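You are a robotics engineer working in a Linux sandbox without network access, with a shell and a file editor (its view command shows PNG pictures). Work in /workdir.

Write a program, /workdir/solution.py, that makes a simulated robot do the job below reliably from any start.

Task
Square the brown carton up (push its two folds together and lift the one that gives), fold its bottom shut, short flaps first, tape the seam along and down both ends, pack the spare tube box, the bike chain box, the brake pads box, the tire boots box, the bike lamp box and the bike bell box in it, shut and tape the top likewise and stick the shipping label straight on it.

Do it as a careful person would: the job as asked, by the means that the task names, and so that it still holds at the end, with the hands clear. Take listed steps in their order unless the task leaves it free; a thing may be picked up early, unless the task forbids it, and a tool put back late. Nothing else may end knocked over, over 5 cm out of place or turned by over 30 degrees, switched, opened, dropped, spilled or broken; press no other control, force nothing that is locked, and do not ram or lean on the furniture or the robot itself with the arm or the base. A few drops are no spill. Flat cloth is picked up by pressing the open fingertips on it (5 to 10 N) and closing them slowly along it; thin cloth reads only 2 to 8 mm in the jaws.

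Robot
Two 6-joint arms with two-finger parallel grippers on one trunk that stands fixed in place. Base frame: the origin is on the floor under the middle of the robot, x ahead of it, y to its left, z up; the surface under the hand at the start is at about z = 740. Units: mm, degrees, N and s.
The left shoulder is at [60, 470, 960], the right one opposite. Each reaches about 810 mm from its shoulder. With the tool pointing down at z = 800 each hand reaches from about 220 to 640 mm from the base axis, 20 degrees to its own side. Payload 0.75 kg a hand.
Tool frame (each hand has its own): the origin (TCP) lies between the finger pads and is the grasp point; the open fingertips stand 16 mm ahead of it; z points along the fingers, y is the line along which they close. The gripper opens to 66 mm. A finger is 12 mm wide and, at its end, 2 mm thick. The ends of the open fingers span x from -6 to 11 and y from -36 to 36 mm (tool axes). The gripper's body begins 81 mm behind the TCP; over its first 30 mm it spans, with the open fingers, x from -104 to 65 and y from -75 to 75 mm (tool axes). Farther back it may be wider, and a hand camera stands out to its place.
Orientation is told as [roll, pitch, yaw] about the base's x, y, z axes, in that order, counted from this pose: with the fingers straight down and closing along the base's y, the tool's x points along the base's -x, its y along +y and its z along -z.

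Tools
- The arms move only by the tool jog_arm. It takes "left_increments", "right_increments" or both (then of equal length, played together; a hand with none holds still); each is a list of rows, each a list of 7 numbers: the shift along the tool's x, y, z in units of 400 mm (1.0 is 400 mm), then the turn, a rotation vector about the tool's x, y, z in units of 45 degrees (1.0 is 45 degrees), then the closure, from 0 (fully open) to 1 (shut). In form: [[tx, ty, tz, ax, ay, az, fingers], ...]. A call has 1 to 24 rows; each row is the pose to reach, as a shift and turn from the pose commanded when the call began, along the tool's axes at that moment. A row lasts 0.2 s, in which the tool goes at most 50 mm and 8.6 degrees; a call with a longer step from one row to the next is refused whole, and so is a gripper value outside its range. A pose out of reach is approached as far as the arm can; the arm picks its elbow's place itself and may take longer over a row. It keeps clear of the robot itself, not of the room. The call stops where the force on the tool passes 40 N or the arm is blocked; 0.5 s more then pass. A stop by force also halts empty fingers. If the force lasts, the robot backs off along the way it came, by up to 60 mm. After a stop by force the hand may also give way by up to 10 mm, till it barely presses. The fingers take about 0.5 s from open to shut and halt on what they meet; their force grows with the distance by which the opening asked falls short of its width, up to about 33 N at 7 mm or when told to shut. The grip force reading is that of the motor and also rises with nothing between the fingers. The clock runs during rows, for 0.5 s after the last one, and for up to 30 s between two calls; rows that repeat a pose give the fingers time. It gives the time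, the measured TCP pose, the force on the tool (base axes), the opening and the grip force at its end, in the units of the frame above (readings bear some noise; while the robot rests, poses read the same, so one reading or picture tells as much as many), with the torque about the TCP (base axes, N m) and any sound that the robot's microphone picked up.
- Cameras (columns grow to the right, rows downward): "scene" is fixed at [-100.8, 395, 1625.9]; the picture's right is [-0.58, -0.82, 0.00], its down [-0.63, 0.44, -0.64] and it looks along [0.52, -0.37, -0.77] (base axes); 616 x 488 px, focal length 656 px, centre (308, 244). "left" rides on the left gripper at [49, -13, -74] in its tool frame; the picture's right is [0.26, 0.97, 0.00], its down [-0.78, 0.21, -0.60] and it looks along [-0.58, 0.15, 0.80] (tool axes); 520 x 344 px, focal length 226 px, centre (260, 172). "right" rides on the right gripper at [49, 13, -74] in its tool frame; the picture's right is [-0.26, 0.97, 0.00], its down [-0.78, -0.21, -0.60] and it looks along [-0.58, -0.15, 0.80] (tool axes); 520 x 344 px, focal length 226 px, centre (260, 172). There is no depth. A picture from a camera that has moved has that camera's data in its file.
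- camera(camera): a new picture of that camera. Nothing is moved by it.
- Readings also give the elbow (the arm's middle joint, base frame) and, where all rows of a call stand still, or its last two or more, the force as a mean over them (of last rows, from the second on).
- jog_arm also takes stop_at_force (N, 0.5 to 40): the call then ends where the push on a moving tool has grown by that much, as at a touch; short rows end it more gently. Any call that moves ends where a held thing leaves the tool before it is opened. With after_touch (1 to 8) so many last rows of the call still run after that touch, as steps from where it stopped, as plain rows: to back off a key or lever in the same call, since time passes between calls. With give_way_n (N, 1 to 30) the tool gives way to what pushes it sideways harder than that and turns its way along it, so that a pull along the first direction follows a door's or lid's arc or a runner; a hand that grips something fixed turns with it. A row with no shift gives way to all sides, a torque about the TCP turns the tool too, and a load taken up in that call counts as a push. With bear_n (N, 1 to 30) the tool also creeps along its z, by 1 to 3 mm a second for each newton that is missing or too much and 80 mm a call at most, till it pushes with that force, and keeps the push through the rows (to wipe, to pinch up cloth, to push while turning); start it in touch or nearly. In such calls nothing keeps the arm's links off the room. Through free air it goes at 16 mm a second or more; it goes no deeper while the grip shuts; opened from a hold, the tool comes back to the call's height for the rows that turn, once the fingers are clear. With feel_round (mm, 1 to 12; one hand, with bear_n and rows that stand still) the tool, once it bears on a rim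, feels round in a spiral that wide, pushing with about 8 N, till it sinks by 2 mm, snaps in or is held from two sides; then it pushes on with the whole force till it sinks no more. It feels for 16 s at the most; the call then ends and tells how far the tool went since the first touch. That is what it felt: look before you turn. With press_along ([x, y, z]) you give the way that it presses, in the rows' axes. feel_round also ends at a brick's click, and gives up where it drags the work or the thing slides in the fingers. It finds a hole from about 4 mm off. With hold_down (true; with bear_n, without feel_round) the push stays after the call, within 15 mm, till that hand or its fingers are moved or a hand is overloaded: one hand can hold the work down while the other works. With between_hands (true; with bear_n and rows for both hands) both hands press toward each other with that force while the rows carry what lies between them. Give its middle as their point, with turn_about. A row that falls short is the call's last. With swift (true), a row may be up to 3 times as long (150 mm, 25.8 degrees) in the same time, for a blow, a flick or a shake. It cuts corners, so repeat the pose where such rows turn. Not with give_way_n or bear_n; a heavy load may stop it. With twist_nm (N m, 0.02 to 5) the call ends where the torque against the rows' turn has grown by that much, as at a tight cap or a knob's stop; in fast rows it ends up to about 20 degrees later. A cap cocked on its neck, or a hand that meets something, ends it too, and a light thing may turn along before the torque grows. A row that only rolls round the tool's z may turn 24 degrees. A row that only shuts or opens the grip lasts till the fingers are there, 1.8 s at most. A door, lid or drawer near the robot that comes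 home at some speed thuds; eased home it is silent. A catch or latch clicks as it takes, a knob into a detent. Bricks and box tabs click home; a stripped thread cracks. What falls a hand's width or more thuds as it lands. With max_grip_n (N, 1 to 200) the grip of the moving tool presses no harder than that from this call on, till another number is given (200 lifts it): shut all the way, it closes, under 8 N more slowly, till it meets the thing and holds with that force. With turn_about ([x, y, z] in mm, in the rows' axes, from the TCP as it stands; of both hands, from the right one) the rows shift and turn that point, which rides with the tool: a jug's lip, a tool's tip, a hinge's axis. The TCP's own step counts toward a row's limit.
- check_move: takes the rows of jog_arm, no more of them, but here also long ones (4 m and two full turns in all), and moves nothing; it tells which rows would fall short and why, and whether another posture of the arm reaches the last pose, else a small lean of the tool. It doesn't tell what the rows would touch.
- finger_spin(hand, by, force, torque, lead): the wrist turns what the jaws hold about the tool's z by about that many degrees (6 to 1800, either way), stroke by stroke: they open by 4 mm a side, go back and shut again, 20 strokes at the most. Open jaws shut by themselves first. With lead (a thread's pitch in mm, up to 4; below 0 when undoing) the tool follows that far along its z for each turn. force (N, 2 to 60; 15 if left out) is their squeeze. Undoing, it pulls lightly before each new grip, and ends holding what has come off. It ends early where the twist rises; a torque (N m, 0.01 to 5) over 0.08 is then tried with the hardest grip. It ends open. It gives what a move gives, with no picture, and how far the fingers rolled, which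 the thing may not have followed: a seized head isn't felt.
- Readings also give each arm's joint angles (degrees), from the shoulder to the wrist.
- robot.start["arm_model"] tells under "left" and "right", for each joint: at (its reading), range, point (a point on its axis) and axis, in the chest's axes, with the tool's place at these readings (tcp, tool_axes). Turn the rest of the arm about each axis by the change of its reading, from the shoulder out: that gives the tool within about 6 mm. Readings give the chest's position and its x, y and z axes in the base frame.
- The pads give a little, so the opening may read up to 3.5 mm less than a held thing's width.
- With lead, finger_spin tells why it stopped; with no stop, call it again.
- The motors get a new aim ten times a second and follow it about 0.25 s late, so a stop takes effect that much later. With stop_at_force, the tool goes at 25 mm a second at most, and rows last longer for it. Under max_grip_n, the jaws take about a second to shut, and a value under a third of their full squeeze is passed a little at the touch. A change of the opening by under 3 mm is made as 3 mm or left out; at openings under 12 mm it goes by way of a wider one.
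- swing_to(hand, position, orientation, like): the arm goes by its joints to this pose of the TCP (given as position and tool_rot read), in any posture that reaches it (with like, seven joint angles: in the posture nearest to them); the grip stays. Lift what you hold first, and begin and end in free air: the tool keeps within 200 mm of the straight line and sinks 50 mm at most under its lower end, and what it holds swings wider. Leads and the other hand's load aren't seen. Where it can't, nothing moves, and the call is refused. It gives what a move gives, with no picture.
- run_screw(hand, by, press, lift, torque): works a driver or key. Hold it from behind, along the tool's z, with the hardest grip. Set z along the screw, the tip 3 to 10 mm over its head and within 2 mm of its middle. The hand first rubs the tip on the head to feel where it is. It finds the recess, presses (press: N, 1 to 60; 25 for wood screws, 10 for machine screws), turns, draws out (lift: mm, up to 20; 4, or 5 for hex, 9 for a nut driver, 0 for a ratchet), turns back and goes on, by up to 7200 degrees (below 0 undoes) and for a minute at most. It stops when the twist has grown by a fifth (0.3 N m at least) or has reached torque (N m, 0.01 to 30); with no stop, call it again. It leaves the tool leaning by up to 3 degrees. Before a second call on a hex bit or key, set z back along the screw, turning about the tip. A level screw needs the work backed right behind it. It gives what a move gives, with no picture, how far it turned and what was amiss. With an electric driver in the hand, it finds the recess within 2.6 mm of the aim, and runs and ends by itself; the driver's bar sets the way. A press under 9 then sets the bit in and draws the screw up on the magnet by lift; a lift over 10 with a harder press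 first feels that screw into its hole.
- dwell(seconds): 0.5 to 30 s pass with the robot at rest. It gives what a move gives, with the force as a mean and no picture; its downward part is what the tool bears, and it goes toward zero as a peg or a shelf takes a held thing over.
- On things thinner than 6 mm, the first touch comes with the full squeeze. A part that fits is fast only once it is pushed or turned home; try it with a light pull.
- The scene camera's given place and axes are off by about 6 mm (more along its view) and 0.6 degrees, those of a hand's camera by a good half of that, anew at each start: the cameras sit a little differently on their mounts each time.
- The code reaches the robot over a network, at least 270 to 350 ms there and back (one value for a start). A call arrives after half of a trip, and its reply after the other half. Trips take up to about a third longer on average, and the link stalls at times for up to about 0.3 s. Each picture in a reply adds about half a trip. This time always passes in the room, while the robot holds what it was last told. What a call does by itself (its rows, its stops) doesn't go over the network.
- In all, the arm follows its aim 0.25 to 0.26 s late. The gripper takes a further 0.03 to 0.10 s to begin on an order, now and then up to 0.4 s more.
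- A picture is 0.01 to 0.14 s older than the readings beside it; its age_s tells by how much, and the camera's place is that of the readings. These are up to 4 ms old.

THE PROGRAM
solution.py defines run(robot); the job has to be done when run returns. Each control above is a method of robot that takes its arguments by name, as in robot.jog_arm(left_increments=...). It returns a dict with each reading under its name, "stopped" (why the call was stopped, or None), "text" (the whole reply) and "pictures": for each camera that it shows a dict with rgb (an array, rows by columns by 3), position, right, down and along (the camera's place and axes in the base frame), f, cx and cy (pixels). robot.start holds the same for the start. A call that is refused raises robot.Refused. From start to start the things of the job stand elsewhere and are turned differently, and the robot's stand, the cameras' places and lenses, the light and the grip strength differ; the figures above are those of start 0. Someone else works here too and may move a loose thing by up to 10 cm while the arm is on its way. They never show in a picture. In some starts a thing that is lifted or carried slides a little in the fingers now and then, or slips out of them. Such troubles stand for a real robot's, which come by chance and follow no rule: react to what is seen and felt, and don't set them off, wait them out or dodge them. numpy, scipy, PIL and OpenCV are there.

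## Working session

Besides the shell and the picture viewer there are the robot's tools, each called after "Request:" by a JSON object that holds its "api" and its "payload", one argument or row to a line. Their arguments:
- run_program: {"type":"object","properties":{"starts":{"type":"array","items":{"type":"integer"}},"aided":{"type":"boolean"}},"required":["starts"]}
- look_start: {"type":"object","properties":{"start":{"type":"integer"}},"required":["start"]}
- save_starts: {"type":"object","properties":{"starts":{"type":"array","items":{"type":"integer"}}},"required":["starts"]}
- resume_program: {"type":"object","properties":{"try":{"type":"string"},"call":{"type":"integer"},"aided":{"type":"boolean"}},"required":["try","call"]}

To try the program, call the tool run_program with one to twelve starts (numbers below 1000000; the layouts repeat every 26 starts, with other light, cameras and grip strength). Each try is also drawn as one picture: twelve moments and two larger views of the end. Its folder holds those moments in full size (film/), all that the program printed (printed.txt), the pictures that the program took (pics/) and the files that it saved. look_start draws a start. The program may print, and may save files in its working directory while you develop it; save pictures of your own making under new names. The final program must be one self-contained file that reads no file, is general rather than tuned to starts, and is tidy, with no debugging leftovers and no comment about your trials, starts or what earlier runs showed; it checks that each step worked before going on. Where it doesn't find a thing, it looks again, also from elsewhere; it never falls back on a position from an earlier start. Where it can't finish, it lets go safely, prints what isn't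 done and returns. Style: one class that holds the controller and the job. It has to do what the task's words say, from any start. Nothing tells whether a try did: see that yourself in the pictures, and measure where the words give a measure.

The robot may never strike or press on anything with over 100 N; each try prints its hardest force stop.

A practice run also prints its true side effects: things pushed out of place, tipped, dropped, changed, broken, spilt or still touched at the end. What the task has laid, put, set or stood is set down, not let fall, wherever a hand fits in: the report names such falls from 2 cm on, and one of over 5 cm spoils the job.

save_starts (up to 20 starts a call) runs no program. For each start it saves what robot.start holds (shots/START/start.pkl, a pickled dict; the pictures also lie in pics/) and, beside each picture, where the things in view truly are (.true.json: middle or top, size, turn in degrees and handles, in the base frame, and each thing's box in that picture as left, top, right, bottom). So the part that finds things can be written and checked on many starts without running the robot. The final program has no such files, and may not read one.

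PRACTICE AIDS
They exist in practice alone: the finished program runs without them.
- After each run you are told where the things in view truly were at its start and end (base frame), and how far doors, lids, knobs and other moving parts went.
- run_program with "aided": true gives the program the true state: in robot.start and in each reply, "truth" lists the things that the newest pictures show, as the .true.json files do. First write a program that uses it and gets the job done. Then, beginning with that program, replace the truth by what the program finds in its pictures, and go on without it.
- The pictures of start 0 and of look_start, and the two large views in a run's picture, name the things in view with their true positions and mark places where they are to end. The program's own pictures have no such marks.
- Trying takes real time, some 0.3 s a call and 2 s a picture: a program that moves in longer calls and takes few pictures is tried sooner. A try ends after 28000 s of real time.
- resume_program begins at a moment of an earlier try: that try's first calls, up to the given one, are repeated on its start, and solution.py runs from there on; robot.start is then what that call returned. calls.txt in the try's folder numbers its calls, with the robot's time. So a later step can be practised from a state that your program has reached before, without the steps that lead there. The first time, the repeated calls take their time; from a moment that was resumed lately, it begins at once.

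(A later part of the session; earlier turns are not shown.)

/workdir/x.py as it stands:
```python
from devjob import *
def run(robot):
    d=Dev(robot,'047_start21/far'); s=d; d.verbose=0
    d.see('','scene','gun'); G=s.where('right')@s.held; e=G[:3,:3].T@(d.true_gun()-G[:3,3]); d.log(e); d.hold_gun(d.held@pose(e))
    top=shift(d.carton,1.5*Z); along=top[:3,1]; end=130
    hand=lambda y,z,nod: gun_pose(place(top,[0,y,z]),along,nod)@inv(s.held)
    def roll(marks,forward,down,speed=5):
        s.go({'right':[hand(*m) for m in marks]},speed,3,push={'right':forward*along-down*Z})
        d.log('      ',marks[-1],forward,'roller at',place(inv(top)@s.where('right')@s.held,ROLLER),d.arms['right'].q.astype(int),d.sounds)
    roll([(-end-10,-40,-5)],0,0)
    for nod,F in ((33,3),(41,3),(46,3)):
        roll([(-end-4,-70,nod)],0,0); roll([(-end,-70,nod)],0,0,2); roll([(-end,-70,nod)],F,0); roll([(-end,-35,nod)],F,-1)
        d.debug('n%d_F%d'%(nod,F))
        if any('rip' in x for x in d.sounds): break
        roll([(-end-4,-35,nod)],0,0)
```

```bash
cd /workdir && ls && wc -l src/*.py devjob.py x.py && cat src/p0_head.py
```

```text
__pycache__
build.sh
cal.pkl
calfit.py
calfit2.py
ctl.py
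dev.py
devjob.py
e_cal.py
e_flap.py
e_gun.py
e_hold.py
e_long.py
e_sag.py
e_shape.py
e_sq.py
e_sq2.py
e_sq3.py
e_sq4.py
e_tape.py
e_turn.py
e_yaw.py
geo.py
job.py
kin.py
last.sh
mock.py
mont.py
ortho.py
pics
runs
s_mock.py
s_tape.py
sagfit.py
shots
solution.py
src
start0
stiff.py
t1.py
t2.py
up.py
v
x.py
x_keep.py
  322 src/p0_head.py
  220 src/p1_ctl.py
    0 src/p2_see.py
  240 src/p3_job.py
   89 devjob.py
   15 x.py
  886 total
"""Erects a carton, tapes its bottom, packs six boxes, tapes its top and labels it.

Poses are 4 x 4 matrices in the base frame (mm), angles are in degrees. The carton's pose is that of the middle of
its upper rim, with y along the seam and z out of the opening.
"""
import functools
import itertools
import math
from types import SimpleNamespace

import cv2
import numpy as np
from numpy.linalg import inv, norm
from scipy.optimize import least_squares
from scipy.spatial.transform import Rotation

X, Y, Z = np.eye(3)
HANDS = ('left', 'right')
SIDE = {'left': 1, 'right': -1}
DOWN = np.diag([-1.0, 1.0, -1.0])
TABLE = 740.0

# The arms: joint ranges, and how their joints sag, stick and yield (degrees per N m; degrees; degrees per N m).
RANGE = np.array([[-175, 175], [-104, 70], [2, 178], [-175, 175], [-105, 126], [-175, 175.0]])
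SAG = np.array([0, 0.14, 0.12, 0.9, 0.55, 3])
PLAY = np.array([0.15, 0.72, 0.4, 0.25, 0.27, 0.25])
YIELD = np.array([0.87, 0.25, 0.2, 0.8, 0.3, 3])
TIP = np.array([4, 0, 16.0])

# The carton: half its outer width and length, the walls' height, the flaps' depth.
HALF_W, HALF_L, WALL, FLAP = 83.0, 118.0, 101.0, 80.0
CARTON = ('walls', 'short flaps', 'long flaps')

# The tape gun as it lies on its side: x from the handle to the roller, y toward the tape's tail, z up.
ROLLER = np.array([141.5, -50.5, 0])
ROLLER_R = 12.0
GUN_Z = TABLE + 29
GRIP_X = -45.0

BOXES = {'spare tube box': (105, 50, 40), 'bike chain box': (100, 52, 24), 'brake pads box': (75, 45, 22),
         'tire boots box': (70, 40, 22), 'bike lamp box': (60, 45, 35), 'bike bell box': (55, 52, 38)}


# ---------------------------------------------------------------------------------------------------- geometry

def cos_sin(angle):
    return math.cos(math.radians(angle)), math.sin(math.radians(angle))


def rx(angle):
    c, s = cos_sin(angle)
    return np.array([[1, 0, 0], [0, c, -s], [0, s, c]])


def ry(angle):
    c, s = cos_sin(angle)
    return np.array([[c, 0, s], [0, 1, 0], [-s, 0, c]])


def rz(angle):
    c, s = cos_sin(angle)
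    return np.array([[c, -s, 0], [s, c, 0], [0, 0, 1]])


def rot(vector):
    return Rotation.from_rotvec(vector, degrees=True).as_matrix()


def rotvec(R):
    return Rotation.from_matrix(R).as_rotvec(degrees=True)


def wrap(angle, period=360):
    return (angle + period / 2) % period - period / 2


def unit(v):
    return np.asarray(v, float) / norm(v)


def cross(a, b):
    return np.array([a[1] * b[2] - a[2] * b[1], a[2] * b[0] - a[0] * b[2], a[0] * b[1] - a[1] * b[0]], float)


def axes(z, x):
    """The rotation with this z axis and its x axis as near to x as can be."""
    z = unit(z)
    y = unit(cross(z, x))
    return np.array([cross(y, z), y, z]).T


def pose(p, R=np.eye(3)):
    T = np.eye(4)
    T[:3, :3], T[:3, 3] = R, p
    return T


def place(T, points):
    return np.asarray(points, float) @ T[:3, :3].T + T[:3, 3]


def shift(T, by):
    return pose(T[:3, 3] + by, T[:3, :3])


def turn(T, R, about):
    return pose(about + R @ (T[:3, 3] - about), R @ T[:3, :3])


def blend(A, B, u):
    R = A[:3, :3] @ rot(u * rotvec(A[:3, :3].T @ B[:3, :3]))
    return pose(A[:3, 3] + u * (B[:3, 3] - A[:3, 3]), R)


def stretch(A, B, speed, rate):
    """In how many steps of at most speed mm and rate degrees A becomes B."""
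    angle = math.degrees(math.acos(min(1, max(-1, ((A[:3, :3] * B[:3, :3]).sum() - 1) / 2))))
    return max(1, math.ceil(max(norm(B[:3, 3] - A[:3, 3]) / speed, angle / rate) - 1e-4))


def between(A, B, n):
    return [blend(A, B, k / n) for k in range(1, n)] + [B]


def dense(path):
    return path[:1] + [T for A, B in zip(path, path[1:]) for T in between(A, B, stretch(A, B, 36, 12))]


def yaw_of(T):
    return math.degrees(math.atan2(T[1, 0], T[0, 0]))


def block(T, centre, size):
    """An obstacle: a cuboid with this centre and size in the frame T."""
    return T @ pose(centre), np.array(size) / 2


def distance(points, blocks):
    """The least distance from any point to any block; below 0 inside one."""
    least = 999.0
    for T, half in blocks:
        d = np.abs((points - T[:3, 3]) @ T[:3, :3]) - half
        d = d[d.max(1) < least]
        if len(d):
            least = min(least, (norm(np.maximum(d, 0), axis=1) + np.minimum(d.max(1), 0)).min())
    return least


def shell(x, y, z, step=13):
    """Points all over a cuboid with these extents."""
    lines = [np.linspace(a, b, int((b - a) / step) + 2) for a, b in (x, y, z)]
    points = np.array(list(itertools.product(*lines)))
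    return points[np.any([(points[:, i] == v[0]) | (points[:, i] == v[-1]) for i, v in enumerate(lines)], axis=0)]


# -------------------------------------------------------------------------------------------------------- arms

def chain(hand, q):
    """The tool's pose, and a point on and the direction of each joint's axis."""
    s = -SIDE[hand]
    shoulder = np.array([60, -470 * s, 960.0])
    R1 = rz(s * q[0])
    R3 = R1 @ ry(q[1] + q[2])
    R4 = R3 @ rz(s * q[3])
    R6 = R4 @ ry(q[4]) @ rz(s * q[5])
    elbow = shoulder + R1 @ ry(q[1]) @ [59.6, 0, 300]
    wrist = elbow + 300 * R3[:, 2]
    return (pose(wrist + 199.7 * R6[:, 2], R6), np.array([shoulder, shoulder, elbow, wrist, wrist, wrist]),
            np.array([s * Z, R1[:, 1], R1[:, 1], s * R3[:, 2], R4[:, 1], s * R6[:, 2]]))


def forward(hand, q):
    return chain(hand, q)[0]


def inverse(hand, T):
    """Both postures of the wrist that reach T; none if it is too far."""
    s = -SIDE[hand]
    w = T[:3, 3] - 199.7 * T[:3, 2] - [60, -470 * s, 960]
    level, upper = math.hypot(w[0], w[1]), math.hypot(59.6, 300)
    reach = math.hypot(level, w[2])
    if not 60 < reach < upper + 299:
        return []
    deg = math.degrees
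    crank, pan = deg(math.atan2(59.6, 300)), deg(math.atan2(w[1], w[0]))
    lift = deg(math.atan2(level, w[2]) - math.acos((upper ** 2 + reach ** 2 - 9e4) / (2 * upper * reach))) - crank
    bend = 180 - deg(math.acos((upper ** 2 + 9e4 - reach ** 2) / (600 * upper))) + crank
    M = (rz(pan) @ ry(lift + bend)).T @ T[:3, :3]
    roll, spin = s * deg(math.atan2(M[1, 2], M[0, 2])), s * deg(math.atan2(M[2, 1], -M[2, 0]))
    pitch = deg(math.acos(min(1, max(-1, M[2, 2]))))
    return [np.array([s * pan, lift, bend, roll, pitch, spin]),
            np.array([s * pan, lift, bend, wrap(roll + 180), -pitch, wrap(spin + 180)])]


def trace(hand, path, q):
    """The joint angles along a path that is begun near q; None if it leaves the arm's reach."""
    angles = []
    for T in path:
        postures = [q + wrap(p - q) for p in inverse(hand, T)]
        if not postures:
            return None
        q = min(postures, key=lambda p: np.abs(p - q).sum())
        angles.append(q)
    return np.array(angles)


def spare_range(angles):
    return np.minimum(angles - RANGE[:, 0], RANGE[:, 1] - angles).min()


def ease(angles):
    """How many degrees a path keeps from the joints' ends, a stretched elbow and a straight wrist."""
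    step = np.abs(np.diff(angles, axis=0)).max(initial=0)
    return min(spare_range(angles) - 5, angles[:, 2].min() - 20, np.abs(angles[:, 4]).min() - 6, 45 - step)


def torques(hand, q, forces):
    """The joints' torques (N m) from forces, each given with its point in the tool's frame."""
    T, points, directions = chain(hand, q)
    return sum(((np.cross(place(T, at) - points, force) * directions).sum(1) for force, at in forces), np.zeros(6)) / 1e3


def own_weight(hand, q):
    T, points, directions = chain(hand, q)
    shoulder, _, elbow, wrist = points[:4]
    masses = ((0.8, shoulder + 0.7 * (elbow - shoulder), 1), (0.32, elbow + 0.35 * (wrist - elbow), 2),
              (0.41, elbow + 0.85 * (wrist - elbow), 3), (0.12, wrist, 4), (0.7, wrist + T[:3, :3] @ [-8, 0, 85], 5))
    return 9.81e-3 * sum(mass * (np.cross(centre - points, -Z) * directions).sum(1) * (np.arange(6) <= last)
                         for mass, centre, last in masses)


@functools.lru_cache(None)
def hand_shape(hand, gap, bare):
    """Points on a hand that is open by gap, without the last `bare` mm of its fingers."""
    camera = -13 * SIDE[hand]
    parts = [shell((-37, 30), (-75, 75), (-108, -81)), shell((43, 67), (camera - 12, camera + 12), (-97, -73)),
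             shell((-125, -60), (-25, 25), (-145, -92)), shell((-35, 35), (-30, 30), (-200, -108), 24)]
    for z in np.arange(16 - bare, -82, -9):
        k = min(76, 16 - z) / 76
        parts.append([[x, s * y, z] for x in (-1 - 29 * k, 4 - 3 * k, 9 + 23 * k)
                      for y in (gap / 2 + 6.6 * k, gap / 2 + 2 + 32 * k) for s in (1, -1)])
    return np.vstack(parts)


def arm_blocks(hand, q):
    """An arm as an obstacle for the other one."""
    T, points, _ = chain(hand, q)
    elbow, wrist = points[2:4]
    return [block(T, [0, 0, -32], [50, 90, 96]), block(T, [12, 0, -92], [110, 150, 36]),
            block(T, [-92, 0, -118], [66, 50, 54]), block(T, [0, 0, -165], [70, 64, 120]),
            block(pose((elbow + wrist) / 2, axes(wrist - elbow, Y + 0.01 * X)), [0, 0, 0], [60, 60, 300])]


def tip_at(point, R):
    return pose(point - R @ TIP, R)


def touching(point, normal, R, off=0):
    """Shut fingers, turned by R, that touch a face with this outward normal at point (or stand off it)."""
    across = np.abs(R.T @ normal)
    return tip_at(point + normal * (off + 5 * across[0] + 2 * across[1]), R)


def chisel(toward, tilt, flip):
    """Fingers that lean by tilt toward a level direction and close in that plane."""
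    c, s = cos_sin(tilt)
    return axes(unit(toward) * s - Z * c, flip * cross(Z, toward))


def fork(toward, tilt, flip=1):
    """Fingers that lean likewise but close level; with flip 1 the camera is on their underside."""
    c, s = cos_sin(tilt)
    return axes(unit(toward) * s - Z * c, flip * (-unit(toward) * c - Z * s))


# --------------------------------------------------------------------------------------------------- the carton

def flap_frame(carton, out, angle):
    """On the hinge of the flap on the side `out`: x along the flap, z out of its outer face. 90 is shut."""
    c, s = cos_sin(angle)
    hinge = out * (HALF_W - 1.5) if abs(out[0]) > 0.5 else out * (HALF_L - 1.5) - 3.5 * Z
    return carton @ pose(hinge, axes(out * c + Z * s, Z * c - out * s))


def flap_block(carton, out, angle):
    return block(flap_frame(carton, out, angle), [FLAP / 2, 0, 0], [FLAP, 232 if abs(out[0]) > 0.5 else 160, 3])


def wall_blocks(carton, depth):
    return [block(flap_frame(carton, out, 0), [-depth / 2, 0, 0], [depth, 236 if abs(out[0]) > 0.5 else 166, 3])
            for out in (X, -X, Y, -Y)]


def on_wall(carton, out, depth, swing, flip, off=0, along=0):
    """Shut fingers on the wall `out`, at a lean where they grip; swing turns the lean away from the carton's -z."""
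    c, s = cos_sin(swing)
    lean = -Z * c + cross(out, Z) * s
    R = rot(47 * cross(lean, out)) @ axes(-out, flip * cross(out, lean))
    half = HALF_W if abs(out[0]) > 0.5 else HALF_L
    return carton @ touching(out * half - Z * depth + cross(Z, out) * along, out, R, off)


# ------------------------------------------------------------------------------------------------- the tape gun

def gun_grip(lean, x, z, skew=0):
    """The hand on the gun's handle, in the gun's frame."""
    c, s = cos_sin(lean)
    return pose([x, -16.5, z], rz(skew) @ axes([s, 0, -c], X))


def gun_pose(roller, travel, nod):
    """The gun with its roller at that point; nod below 0 leans its handle into the level direction of travel."""
    c, s = cos_sin(nod)
    R = axes(cross(Z, travel), -Z * c + travel * s)
    return pose(roller - R @ ROLLER, R)


def gun_blocks(gun):
    return [block(gun, [35.5, 10, -2], [104, 104, 54]), block(gun, [-88, -16.5, 0], [130, 22, 32]),
            block(gun, [120, -32, -2], [68, 62, 54])]
```

```bash
cd /workdir && cat src/p1_ctl.py
```

```text
class Packer:
    """The controller of both arms, their eyes, and the job."""

    def __init__(self, robot):
        self.robot = robot
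        self.reading = robot.start
        self.sounds = []
        self.arms = {h: SimpleNamespace(offset=np.zeros(6), q=self.joints(h), sent=self.read_pose(h), play=np.zeros(6),
                                        grip=0.0, push=np.zeros(3), contact=TIP, load=None, cargo=None)
                     for h in HANDS}
        self.things = {'table': [block(np.eye(4), [500, 0, TABLE - 50], [2000, 2000, 100])],
                       'platform': [block(np.eye(4), [0, 0, 735], [350, 1200, 200])]}
        self.carton = self.held = None

    # ---------------------------------------------------------------------------------------------- controller

    def call(self, name, **arguments):
        reply = getattr(self.robot, name)(**arguments)
        if 'left_position' in reply:
            self.reading = reply
        if reply.get('heard'):
            self.sounds.append(str(reply['heard']))
        return reply

    def wait(self, seconds):
        self.call('dwell', seconds=seconds)

    def joints(self, hand):
        return np.delete(self.reading[hand + '_joint angles'], 2)

    def read_pose(self, hand):
        R = Rotation.from_euler('xyz', self.reading[hand + '_tool_rot'], degrees=True).as_matrix()
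        return pose(self.reading[hand + '_position'], R @ DOWN)

    def gap(self, hand):
        return self.reading[hand + '_finger_gap']

    def where(self, hand):
        """Where the tool truly is."""
        return forward(hand, self.joints(hand) + self.arms[hand].offset)

    def aim(self, hand):
        """Where the tool is meant to be."""
        return forward(hand, self.arms[hand].q)

    def order(self, hand, q, play, push):
        """The joint angles to ask for, so that the soft arm comes to q and pushes with that force."""
        arm = self.arms[hand]
        forces = [(push, arm.contact)] + ([(9.81 * arm.load[0] * Z, arm.load[1])] if arm.load else [])
        return q - arm.offset - SAG * own_weight(hand, q) + PLAY * play + YIELD * torques(hand, q, forces)

    def go(self, paths=None, speed=30, rate=6, push=None, grip=None, rows=1, hold=0, **options):
        """Moves the hands together along their paths, at most speed mm and rate degrees a row.

        push gives the force that a hand is to reach on the way, grip its closure. A stop raises an error, unless
        stop_at_force asks for it; then the result is True.
        """
        paths = {h: list(p) if isinstance(p, list) else [p] for h, p in (paths or {}).items()}
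        push, grip = push or {}, grip or {}
        for hand in (*push, *grip):
            paths.setdefault(hand, [self.aim(hand)])
        legs = max(map(len, paths.values()))
        paths = {h: [self.aim(h)] + p + p[-1:] * (legs - len(p)) for h, p in paths.items()}
        poses = {h: [] for h in paths}
        for i in range(legs):
            ends = [p[i:i + 2] for p in paths.values()]
            n = max(rows, *(stretch(A, B, speed, rate) for A, B in ends))
            for hand, (A, B) in zip(paths, ends):
                poses[hand] += between(A, B, n)
        steps = {h: self.steps(h, p, push.get(h), hold) for h, p in poses.items()}
        for hand, closure in grip.items():
            self.arms[hand].grip = closure
        while any(steps.values()):
            if self.send({h: s[:24] for h, s in steps.items()}, options):
                return True
            steps = {h: s[24:] for h, s in steps.items()}
        return False

    def steps(self, hand, poses, push, hold):
        arm = self.arms[hand]
        angles = trace(hand, poses, arm.q)
        if angles is None or spare_range(angles - arm.offset) < 0.5:
            raise RuntimeError(f'the {hand} arm cannot follow its path')
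        change = 0 if push is None else push - arm.push
        steps, last, play = [], arm.q, arm.play
        for i, q in enumerate(angles):
            last, play = q, np.clip(play + (q - last) / 0.25, -1, 1)
            force = arm.push + change * (i + 1) / len(angles)
            steps.append((forward(hand, self.order(hand, q, play, force)), q, play, force))
        return steps + steps[-1:] * hold

    def send(self, steps, options):
        increments = {}
        for hand, some in steps.items():
            arm = self.arms[hand]
            moves = [inv(arm.sent) @ step[0] for step in some]
            increments[hand + '_increments'] = [
                [*map(float, M[:3, 3] / 400), *map(float, rotvec(M[:3, :3]) / 45), float(arm.grip)] for M in moves]
        reply = self.call('jog_arm', **increments, **options)
        for hand, some in steps.items():
            arm = self.arms[hand]
            arm.sent, arm.q, arm.play, arm.push = some[-1]
        if reply['stopped'] or any('out of reach' in key for key in reply):
            for hand in steps:
                arm = self.arms[hand]
                arm.sent, arm.q, arm.push = self.read_pose(hand), self.joints(hand) + arm.offset, np.zeros(3)
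            if 'stop_at_force' not in options:
                raise RuntimeError(f"a move was cut short ({reply['stopped'] or 'out of reach'})")
        return bool(reply['stopped'])

    def swing(self, hand, q):
        """Goes straight in the joints to q, in parts short enough for the robot to take them as they are."""
        arm = self.arms[hand]
        arm.play, arm.push = np.clip(arm.play + (q - arm.q) / 0.25, -1, 1), np.zeros(3)
        parts = math.ceil(np.abs((q - arm.q) * [1.5, 1.5, 1.5, 1, 1, 0.3]).max() / 70 + 1e-6)
        goals = list(np.linspace(arm.q, q, parts + 1)[1:])
        while goals:
            asked = self.order(hand, goals[0], arm.play, arm.push)
            T = forward(hand, asked)
            angles = Rotation.from_matrix(T[:3, :3] @ DOWN).as_euler('xyz', degrees=True)
            try:
                reply = self.call('swing_to', hand=hand, position=T[:3, 3].tolist(), orientation=angles.tolist(),
                                  like=np.insert(asked, 2, 0).tolist())
            except self.robot.Refused as refusal:
                if np.abs(goals[0] - arm.q).max() < 5:
                    raise RuntimeError(f'the {hand} arm cannot swing on') from refusal
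                goals.insert(0, (arm.q + goals[0]) / 2)
                continue
            arm.sent, arm.q = T, goals.pop(0)
            if reply['stopped']:
                arm.sent, arm.q = self.read_pose(hand), self.joints(hand) + arm.offset
                raise RuntimeError(f"a swing was cut short ({reply['stopped']})")

    # ------------------------------------------------------------------------------------------------ planning

    def world(self, *without):
        return [b for name, blocks in self.things.items() if name not in without for b in blocks]

    def other_arm(self, hand):
        other = HANDS[hand == 'left']
        held = gun_blocks(self.aim(other) @ self.held) if other == 'right' and self.held is not None else []
        return arm_blocks(other, self.arms[other].q) + held

    def room(self, hand, q, blocks, gap=0, bare=0):
        """How far the hand, its cargo and the forearm keep from the blocks."""
        T, points, _ = chain(hand, q)
        shape, cargo = hand_shape(hand, gap, bare), self.arms[hand].cargo
        if cargo is not None:
            shape = np.vstack([shape, cargo])
        near = [b for b in blocks if distance(place(T, [[0, 0, -80]]), [b]) < 300]
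        return min(distance(place(T, shape), near), distance(np.linspace(points[2], points[3], 8), blocks) - 32)

    def plan(self, hand, ways, blocks, gap=0, bare=25, here=False, enough=20, least=0):
        """Of the ways ({key: path}) the one with most ease and room: its key, path, first posture and score."""
        options = []
        for key, path in ways.items():
            poses = dense(path)
            for q in [self.arms[hand].q] if here else inverse(hand, path[0]):
                angles = trace(hand, poses, q)
                if angles is not None and ease(angles) > least:
                    far = np.abs(angles[0] - self.arms[hand].q).sum()
                    options.append((min(ease(angles), enough) + ease(angles) / 50 - far / 300, key, angles))
        best = None
        for bound, key, angles in sorted(options, key=lambda option: -option[0]):
            if best and bound < best.score:
                break
            score = bound
            for q in angles[::-1]:
                score = min(score, 2 * self.room(hand, q, blocks, gap, bare) + bound / 50)
                if score < (best.score if best else least - 3):
                    break
            else:
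                best = SimpleNamespace(key=key, path=ways[key], q=angles[0], score=score)
        if not best:
            raise RuntimeError(f'the {hand} arm finds no free way')
        return best

    def travel(self, hand, q, extra=()):
        """Brings the arm through free air to the posture q, over the things where they are in the way."""
        arm = self.arms[hand]
        blocks, gap = self.world() + self.other_arm(hand) + list(extra), 10 * round(self.gap(hand) / 10)
        ends = min(self.room(hand, p, blocks, gap) for p in (arm.q, q))

        def raised(p, by, out):
            return np.clip(p + [-out, -by, -by / 4, 0, 0, 0], RANGE[:, 0] + 8, RANGE[:, 1] - 8)

        @functools.lru_cache(None)
        def room_between(a, b):
            n = math.ceil(np.abs(np.subtract(b, a) * [2, 2, 2, 1, 1, 0.5]).max() / 8) + 2
            return min(self.room(hand, p, blocks, gap) for p in np.linspace(a, b, n))

        routes = [[]]
        for by, out in ((12, 0), (25, 0), (25, 20), (40, 0), (40, 30), (60, 30)):
            a, b = raised(arm.q, by, out), raised(q, by, out)
            routes += [[b], [a], [a, b], [a, np.r_[a[:3], b[3:]], b], [a, np.r_[b[:3], a[3:]], b]]
        for wanted in (min(25, ends - 2), min(10, ends - 6)):
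            for route in routes:
                stops = [tuple(p) for p in (arm.q, *route, q)]
                if all(room_between(a, b) > wanted for a, b in zip(stops, stops[1:])):
                    for stop in stops[1:]:
                        self.swing(hand, np.array(stop))
                    return
        raise RuntimeError(f'the {hand} arm finds no way through the air')

    def park(self, *hands):
        """Takes the hands aside and out of the scene camera's view."""
        for hand in hands or HANDS:
            self.travel(hand, np.array([5, -25, 95, 0, 75, 0.0]))

    def both(self, plans):
        """Brings both hands to the start of their plans; where one is in the other's way, it goes first."""
        for order in (HANDS, HANDS[::-1]):
            first, second = order
            if self.room(first, plans[first].q, self.other_arm(first)) > 30:
                break
        else:
            self.park(second)
        self.travel(first, plans[first].q)
        self.travel(second, plans[second].q)
```

```bash
cd /workdir && cat src/p3_job.py
```

```text
    # ----------------------------------------------------------------------------------------- handling the carton

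    def set_carton(self, carton, short=0, long=0, shut_below=None):
        """Notes the carton's pose and the angles of its upper flaps."""
        self.carton, self.short, self.long = carton, short, long
        if shut_below is not None:
            self.depth = WALL + (4 if shut_below else FLAP)
        self.things['walls'] = wall_blocks(carton, self.depth)
        self.things['short flaps'] = [flap_block(carton, out, short) for out in (Y, -Y)]
        self.things['long flaps'] = [flap_block(carton, out, long) for out in (X, -X)]

    def sides(self, axis):
        """Which of the carton's two sides along this axis each hand takes."""
        left = axis if (self.carton[:3, :3] @ axis)[1] > 0 else -axis
        return {'left': left, 'right': -left}

    def plan_carry(self, frames, axis, depth):
        plans, carton = {}, [b for name in CARTON for b in self.things[name]]
        for hand, out in self.sides(axis).items():
            ways = {}
            for swing, flip in itertools.product(range(-180, 180, 15), (1, -1)):
                stops = [(frames[0], 35), *((frame, 0) for frame in frames), (frames[-1], 35)]
                grip = on_wall(frames[0], out, depth, swing, flip)
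                if grip[2, 2] < 0.1 and distance(place(grip, hand_shape(hand, 0, 25)), carton) > 1:
                    ways[swing, flip] = [on_wall(frame, out, depth, swing, flip, off) for frame, off in stops]
            plans[hand] = self.plan(hand, ways, self.world(*CARTON))
        return plans

    def carry(self, frames, axis, force, depth=WALL / 2):
        """Squeezes the carton between the fingertips along one of its axes and takes it through the frames."""
        plans, sides = self.plan_carry(frames, axis, depth), self.sides(axis)

        def squeeze(frame, newtons):
            return {hand: -newtons * frame[:3, :3] @ out for hand, out in sides.items()}

        self.go(grip={hand: 1 for hand in HANDS})
        self.both(plans)
        self.go({hand: plan.path[1] for hand, plan in plans.items()}, speed=6)
        self.go(push=squeeze(frames[0], force), rows=3)
        self.go({hand: plan.path[2:-1] for hand, plan in plans.items()}, speed=12, rate=4,
                push=squeeze(frames[-1], force), hold=2)
        self.go(push=squeeze(frames[-1], 0), rows=3)
        self.go({hand: plan.path[-1] for hand, plan in plans.items()}, speed=10)
        self.set_carton(frames[-1], self.short, self.long)

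    def slide_to(self, x, y, yaw):
        """Slides the standing carton to a place on the table."""
        while True:
            now = self.carton
            left = wrap(yaw - yaw_of(now), 180)
            part = 1 / math.ceil(abs(left) / 55 + 1e-6)
            goal = turn(shift(now, part * np.array([x - now[0, 3], y - now[1, 3], 0])), np.eye(3), Z)
            goal = turn(goal, rz(part * left), goal[:3, 3])
            frames = [blend(now, goal, u) for u in np.linspace(0, 1, 6)]
            self.carry(frames, Y if abs(frames[2][1, 1]) > 0.7 else X, 4, 40)
            self.find_carton()
            if part == 1:
                return

    def tip_over(self, axis, sense, x, y):
        """Lifts the carton, gives it a quarter turn about one of its axes and sets it down."""
        now = self.carton
        middle = place(now, -WALL / 2 * Z)
        corners = shell((-HALF_W, HALF_W), (-HALF_L, HALF_L), (-self.depth, self.rise()), 300)
        about = now[:3, :3] @ self.sides(axis)['left'] * sense
        turned = [turn(now, rot(about * angle), middle) for angle in np.linspace(0, 90, 10)]
        sunk = [TABLE - place(frame, corners)[:, 2].min() for frame in turned]
        over = np.array([x, y, middle[2]]) - middle
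        frames = [now] + [shift(frame, over * i / 9 + Z * (max(sunk) + 12)) for i, frame in enumerate(turned)]
        self.carry(frames + [shift(turned[-1], over + Z * sunk[-1])], axis, 10)

    def rise(self):
        """How far the upper flaps stand over the rim."""
        return max(3, FLAP * cos_sin(min(self.short, self.long))[0])

    def square_up(self):
        """Pushes the folds together, lifts the right one, and bends the walls past square till they stay square."""
        flat = self.flat
        along = flat[:3, 1]

        def tips(opened, rocked=0, slid=0, tilts=(29, 26), off=0):
            c, s = cos_sin(opened)
            base = flat @ pose([0, -115 - slid, 3.4], rx(rocked))
            return {'left': tip_at(place(base, [0, 232 + off, -3.4]), chisel(-along, tilts[0], -1)),
                    'right': tip_at(place(base, [0, -160 * c - 2 - off, 160 * s + 0.5]), chisel(along, tilts[1], 1))}

        def move(force, *shape, speed=8):
            goal = tips(*shape)
            line = unit(place(goal['left'], TIP) - place(goal['right'], TIP))
            self.go(goal, speed, 3, push={'left': -force * line, 'right': force * line})

        self.go(grip={hand: 1 for hand in HANDS})
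        near = tips(2, off=8)
        last = tips(90, 0, 70, (47, 55))
        self.both({hand: self.plan(hand, {0: [shift(near[hand], 90 * Z), near[hand], last[hand]]}, [], least=-10)
                   for hand in HANDS})
        self.go({hand: shift(near[hand], 20 * Z) for hand in HANDS})
        self.go(near, 6)
        self.go(tips(2), 3)
        for force in (8, 13, 17):
            self.go(tips(2), push={'left': -force * along, 'right': force * along}, rows=3)
            self.go(tips(5), rows=3)
        self.go(tips(14), 4)
        move(8, 25)
        move(6, 45)
        for force, *shape in ((3, 60, 0, 15, (29, 33)), (3, 75, 0, 40, (34, 42)), (3, 85, 0, 70, (45, 48)),
                              (2, 92, 0, 80, (48, 50)), (2, 95, 8, 80, (52, 52)), (2, 100, 18, 70, (55, 55)),
                              (2, 110, 25, 70, (55, 55)), (2, 120, 32, 70, (55, 55)), (2, 130, 38, 70, (55, 55)),
                              (2, 140, 44, 70, (55, 55))):
            move(force, *shape)
        self.wait(30)
        for opened, rocked, tilt in ((125, 28, 55), (110, 13, 55), (100, 4, 51), (90, 0, 47), (75, 0, 47)):
            move(0, opened, rocked, 70, (tilt, 55))
        self.go({'left': [shift(self.aim('left'), 12 * along), shift(self.aim('left'), 30 * along + 100 * Z)],
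                 'right': shift(self.aim('right'), -25 * along + 40 * Z)}, 12)
        self.set_carton(flat @ pose([-WALL / 2, -70, HALF_W], axes(-X, Z)), 0, 0, shut_below=False)

    def plan_fold(self, hand, out, marks):
        """marks: the flap's angle, the inner finger's distance from the hinge, the hand's tilt, gap and stand-off."""
        inward, ways = -self.carton[:3, :3] @ out, {}
        for side, flip in itertools.product((-32, -24, -16, -8, 0, 8, 16, 24, 32), (1, -1)):
            ways[side, flip] = []
            for angle, reach, tilt, gap, off in marks:
                flap, R = flap_frame(self.carton, out, angle), chisel(inward, tilt, flip) @ ry(side)
                T = touching(place(flap, [reach, 0, 1.5]), flap[:3, 2], R, off)
                ways[side, flip].append(T @ pose([0, -flip * gap / 2, 0]))
        return self.plan(hand, ways, self.world('walls', 'short flaps', *(['long flaps'] if out[0] else [])))

    def fold(self, axis):
        """Folds a pair of flaps in and holds them; the short ones go far in, so that they stay under the long ones.

        While the creases are stiff the hands are open: their lower fingers keep the carton between them.
        """
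        short = axis is Y
        first = min(self.short if short else self.long, 30)
        marks = [(first, 70, 68 - first / 2, 64, off) for off in (45, 4)]
        marks += [(angle, 70, 68 - angle / 2 - 2, 64, 0) for angle in (10, 20, 32, 45) if angle > first]
        shut = len(marks)
        for angle in (45, 60, 75, 90, 105, 120, 135, 145, 155, 162)[:None if short else 4]:
            reach = np.interp(angle, [60, 120], [68, 38])
            marks.append((angle, reach, np.interp(angle, [45, 90, 130, 160], [43, 30, 12, -8]) if short else 45, 0, 0))
        sides = self.sides(axis)
        plans = {hand: self.plan_fold(hand, out, marks) for hand, out in sides.items()}
        self.go(grip={hand: 0 for hand in HANDS})
        self.both(plans)
        self.go({hand: plan.path[1] for hand, plan in plans.items()}, 10)
        for i, (angle, reach, *_) in enumerate(marks[2:], 2):
            force = 1000 * np.interp(angle, [10, 30, 60], [0.25, 0.25, 0.2]) / reach
            if i == shut:
                self.go(grip={hand: 1 for hand in HANDS})
            self.go({hand: plan.path[i] for hand, plan in plans.items()}, 6,
                    push={hand: -force * flap_frame(self.carton, out, angle)[:3, 2] for hand, out in sides.items()})
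        self.wait(30)
        self.go({hand: plan.path[-2:shut + (1 if short else -1):-1] for hand, plan in plans.items()}, 8,
                push={hand: np.zeros(3) for hand in HANDS})
        self.go({hand: self.aim(hand) @ pose([0, 0, -70]) for hand in HANDS}, 15)
        self.set_carton(self.carton, 100, self.long if short else 50)

    # -------------------------------------------------------------------------------------------------- taping

    def take_gun(self):
        """Grips the gun's handle close to the roll and lifts it."""
        gun, ways = self.gun, {}
        for lean, skew in itertools.product((8, 15, 22), (0, -5, 5, -10, 10, -15, 15)):
            T = gun @ gun_grip(lean, GRIP_X, -2, skew)
            ways[lean, skew] = [shift(T, 110 * Z), shift(T, 50 * Z), T]
        plan = self.plan('right', ways, self.world('gun', 'table'), gap=50, enough=6)
        self.go(grip={'right': 0.2})
        self.travel('right', plan.q)
        self.go({'right': plan.path[1:]}, 12)
        self.go(grip={'right': 1}, hold=5)
        self.hold_gun(inv(gun_grip(49, GRIP_X - 6, -12)))
        del self.things['gun']
        self.go({'right': shift(plan.path[-1], 220 * Z)}, 10)

    def hold_gun(self, held):
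        """Notes the gun's pose in the right hand's frame."""
        arm, self.held = self.arms['right'], held
        arm.load, arm.contact = (0.3, place(held, [10, 0, 0])), place(held, ROLLER)
        arm.cargo = np.vstack([place(T, shell(*np.c_[-half, half], 20)) for T, half in gun_blocks(held)])

    def press_top(self, ways, force, gap):
        """The left hand bears on the long flaps, by the best of the ways."""
        plan = self.plan('left', ways, self.world(*CARTON) + self.other_arm('left'), gap)
        self.go(grip={'left': 0 if gap else 1})
        self.travel('left', plan.q)
        self.go({'left': plan.path[1:]}, 8)
        self.go(push={'left': -force * Z}, rows=3)
        return plan.path[0]

    def tape(self):
        """Lays one strip up the far end, along the seam and down the near end, and cuts it there."""
        top = shift(self.carton if self.carton[1, 1] > 0 else self.carton @ pose([0, 0, 0], rz(180)), 1.5 * Z)
        across, along = top[:3, 0], top[:3, 1]
        end = HALF_L + ROLLER_R

        def hand(y, z, nod):
            return gun_pose(place(top, [0, y, z]), along, nod) @ inv(self.held)

        def roll(marks, forward, down, speed=5):
            self.go({'right': [hand(*mark) for mark in marks]}, speed, 3, push={'right': forward * along - down * Z})

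        def corner(sign, angles, nod):
            return [(sign * (HALF_L + ROLLER_R * cos_sin(a)[0]), ROLLER_R * cos_sin(a)[1], nod) for a in angles]

        course = [(-end - 45, 60, -5), (-end - 20, -38, -5), (-end, -38, -5), (-HALF_L, 12, -5), (-20, 12, -20),
                  (HALF_L, 12, -50), (end, -80, -50), (end, -80, -25), (end + 40, -50, -25), (end + 40, 60, -25)]
        plan = self.plan('right', {0: [hand(*mark) for mark in course]}, [], least=-4)
        self.park('left')
        self.travel('right', plan.q)
        self.look_at_gun()
        ways = {tilt: [tip_at(place(top, [0, 85, z]), fork(-along, tilt)) for z in (85, 3)] for tilt in (25, 35, 45)}
        above = self.press_top(ways, 12, 66)
        self.set_carton(self.carton, self.short, 90)
        roll(course[1:2], 0, 0, 15)
        roll(course[2:3], 0, 0, 3)
        roll(course[2:3], 3, 0)
        self.debug('far')
        roll([(-end, 0, -5)], 3, -2)
        self.debug('far up')
        roll(corner(-1, (30, 60, 90), -5), 2, 2, 3)
        roll([(-100, 12, -8)], 2, 4)
        roll(course[4:5], 2, 4)
        self.debug('mid')
        self.go({'left': above}, 10, push={'left': np.zeros(3)})
        ways = {(yaw, flip): [touching(place(top, [50, -20, 0]), Z, chisel(rz(yaw) @ -across, 47, flip), off)
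                              for off in (50, 0)] for yaw in (-30, -15, 0, 15, 30) for flip in (1, -1)}
        above = self.press_top(ways, 8, 0)
        roll(course[5:6], 2, 4)
        self.debug('edge')
        roll(corner(1, (60, 30, 0), -50), -1, 3, 3)
        roll([(end, -20, -50)], -2.5, 2)
        roll(course[6:7], -2.5, 2)
        self.debug('down')
        for nod in (-40, -35, -30, -25):
            roll([(end + max(0, nod + 38) * 0.4, -80, nod)], -2.5, 0)
        self.debug('cut')
        roll(course[8:], 0, 0, 10)
        self.go({'left': above}, 10, push={'left': np.zeros(3)})
```

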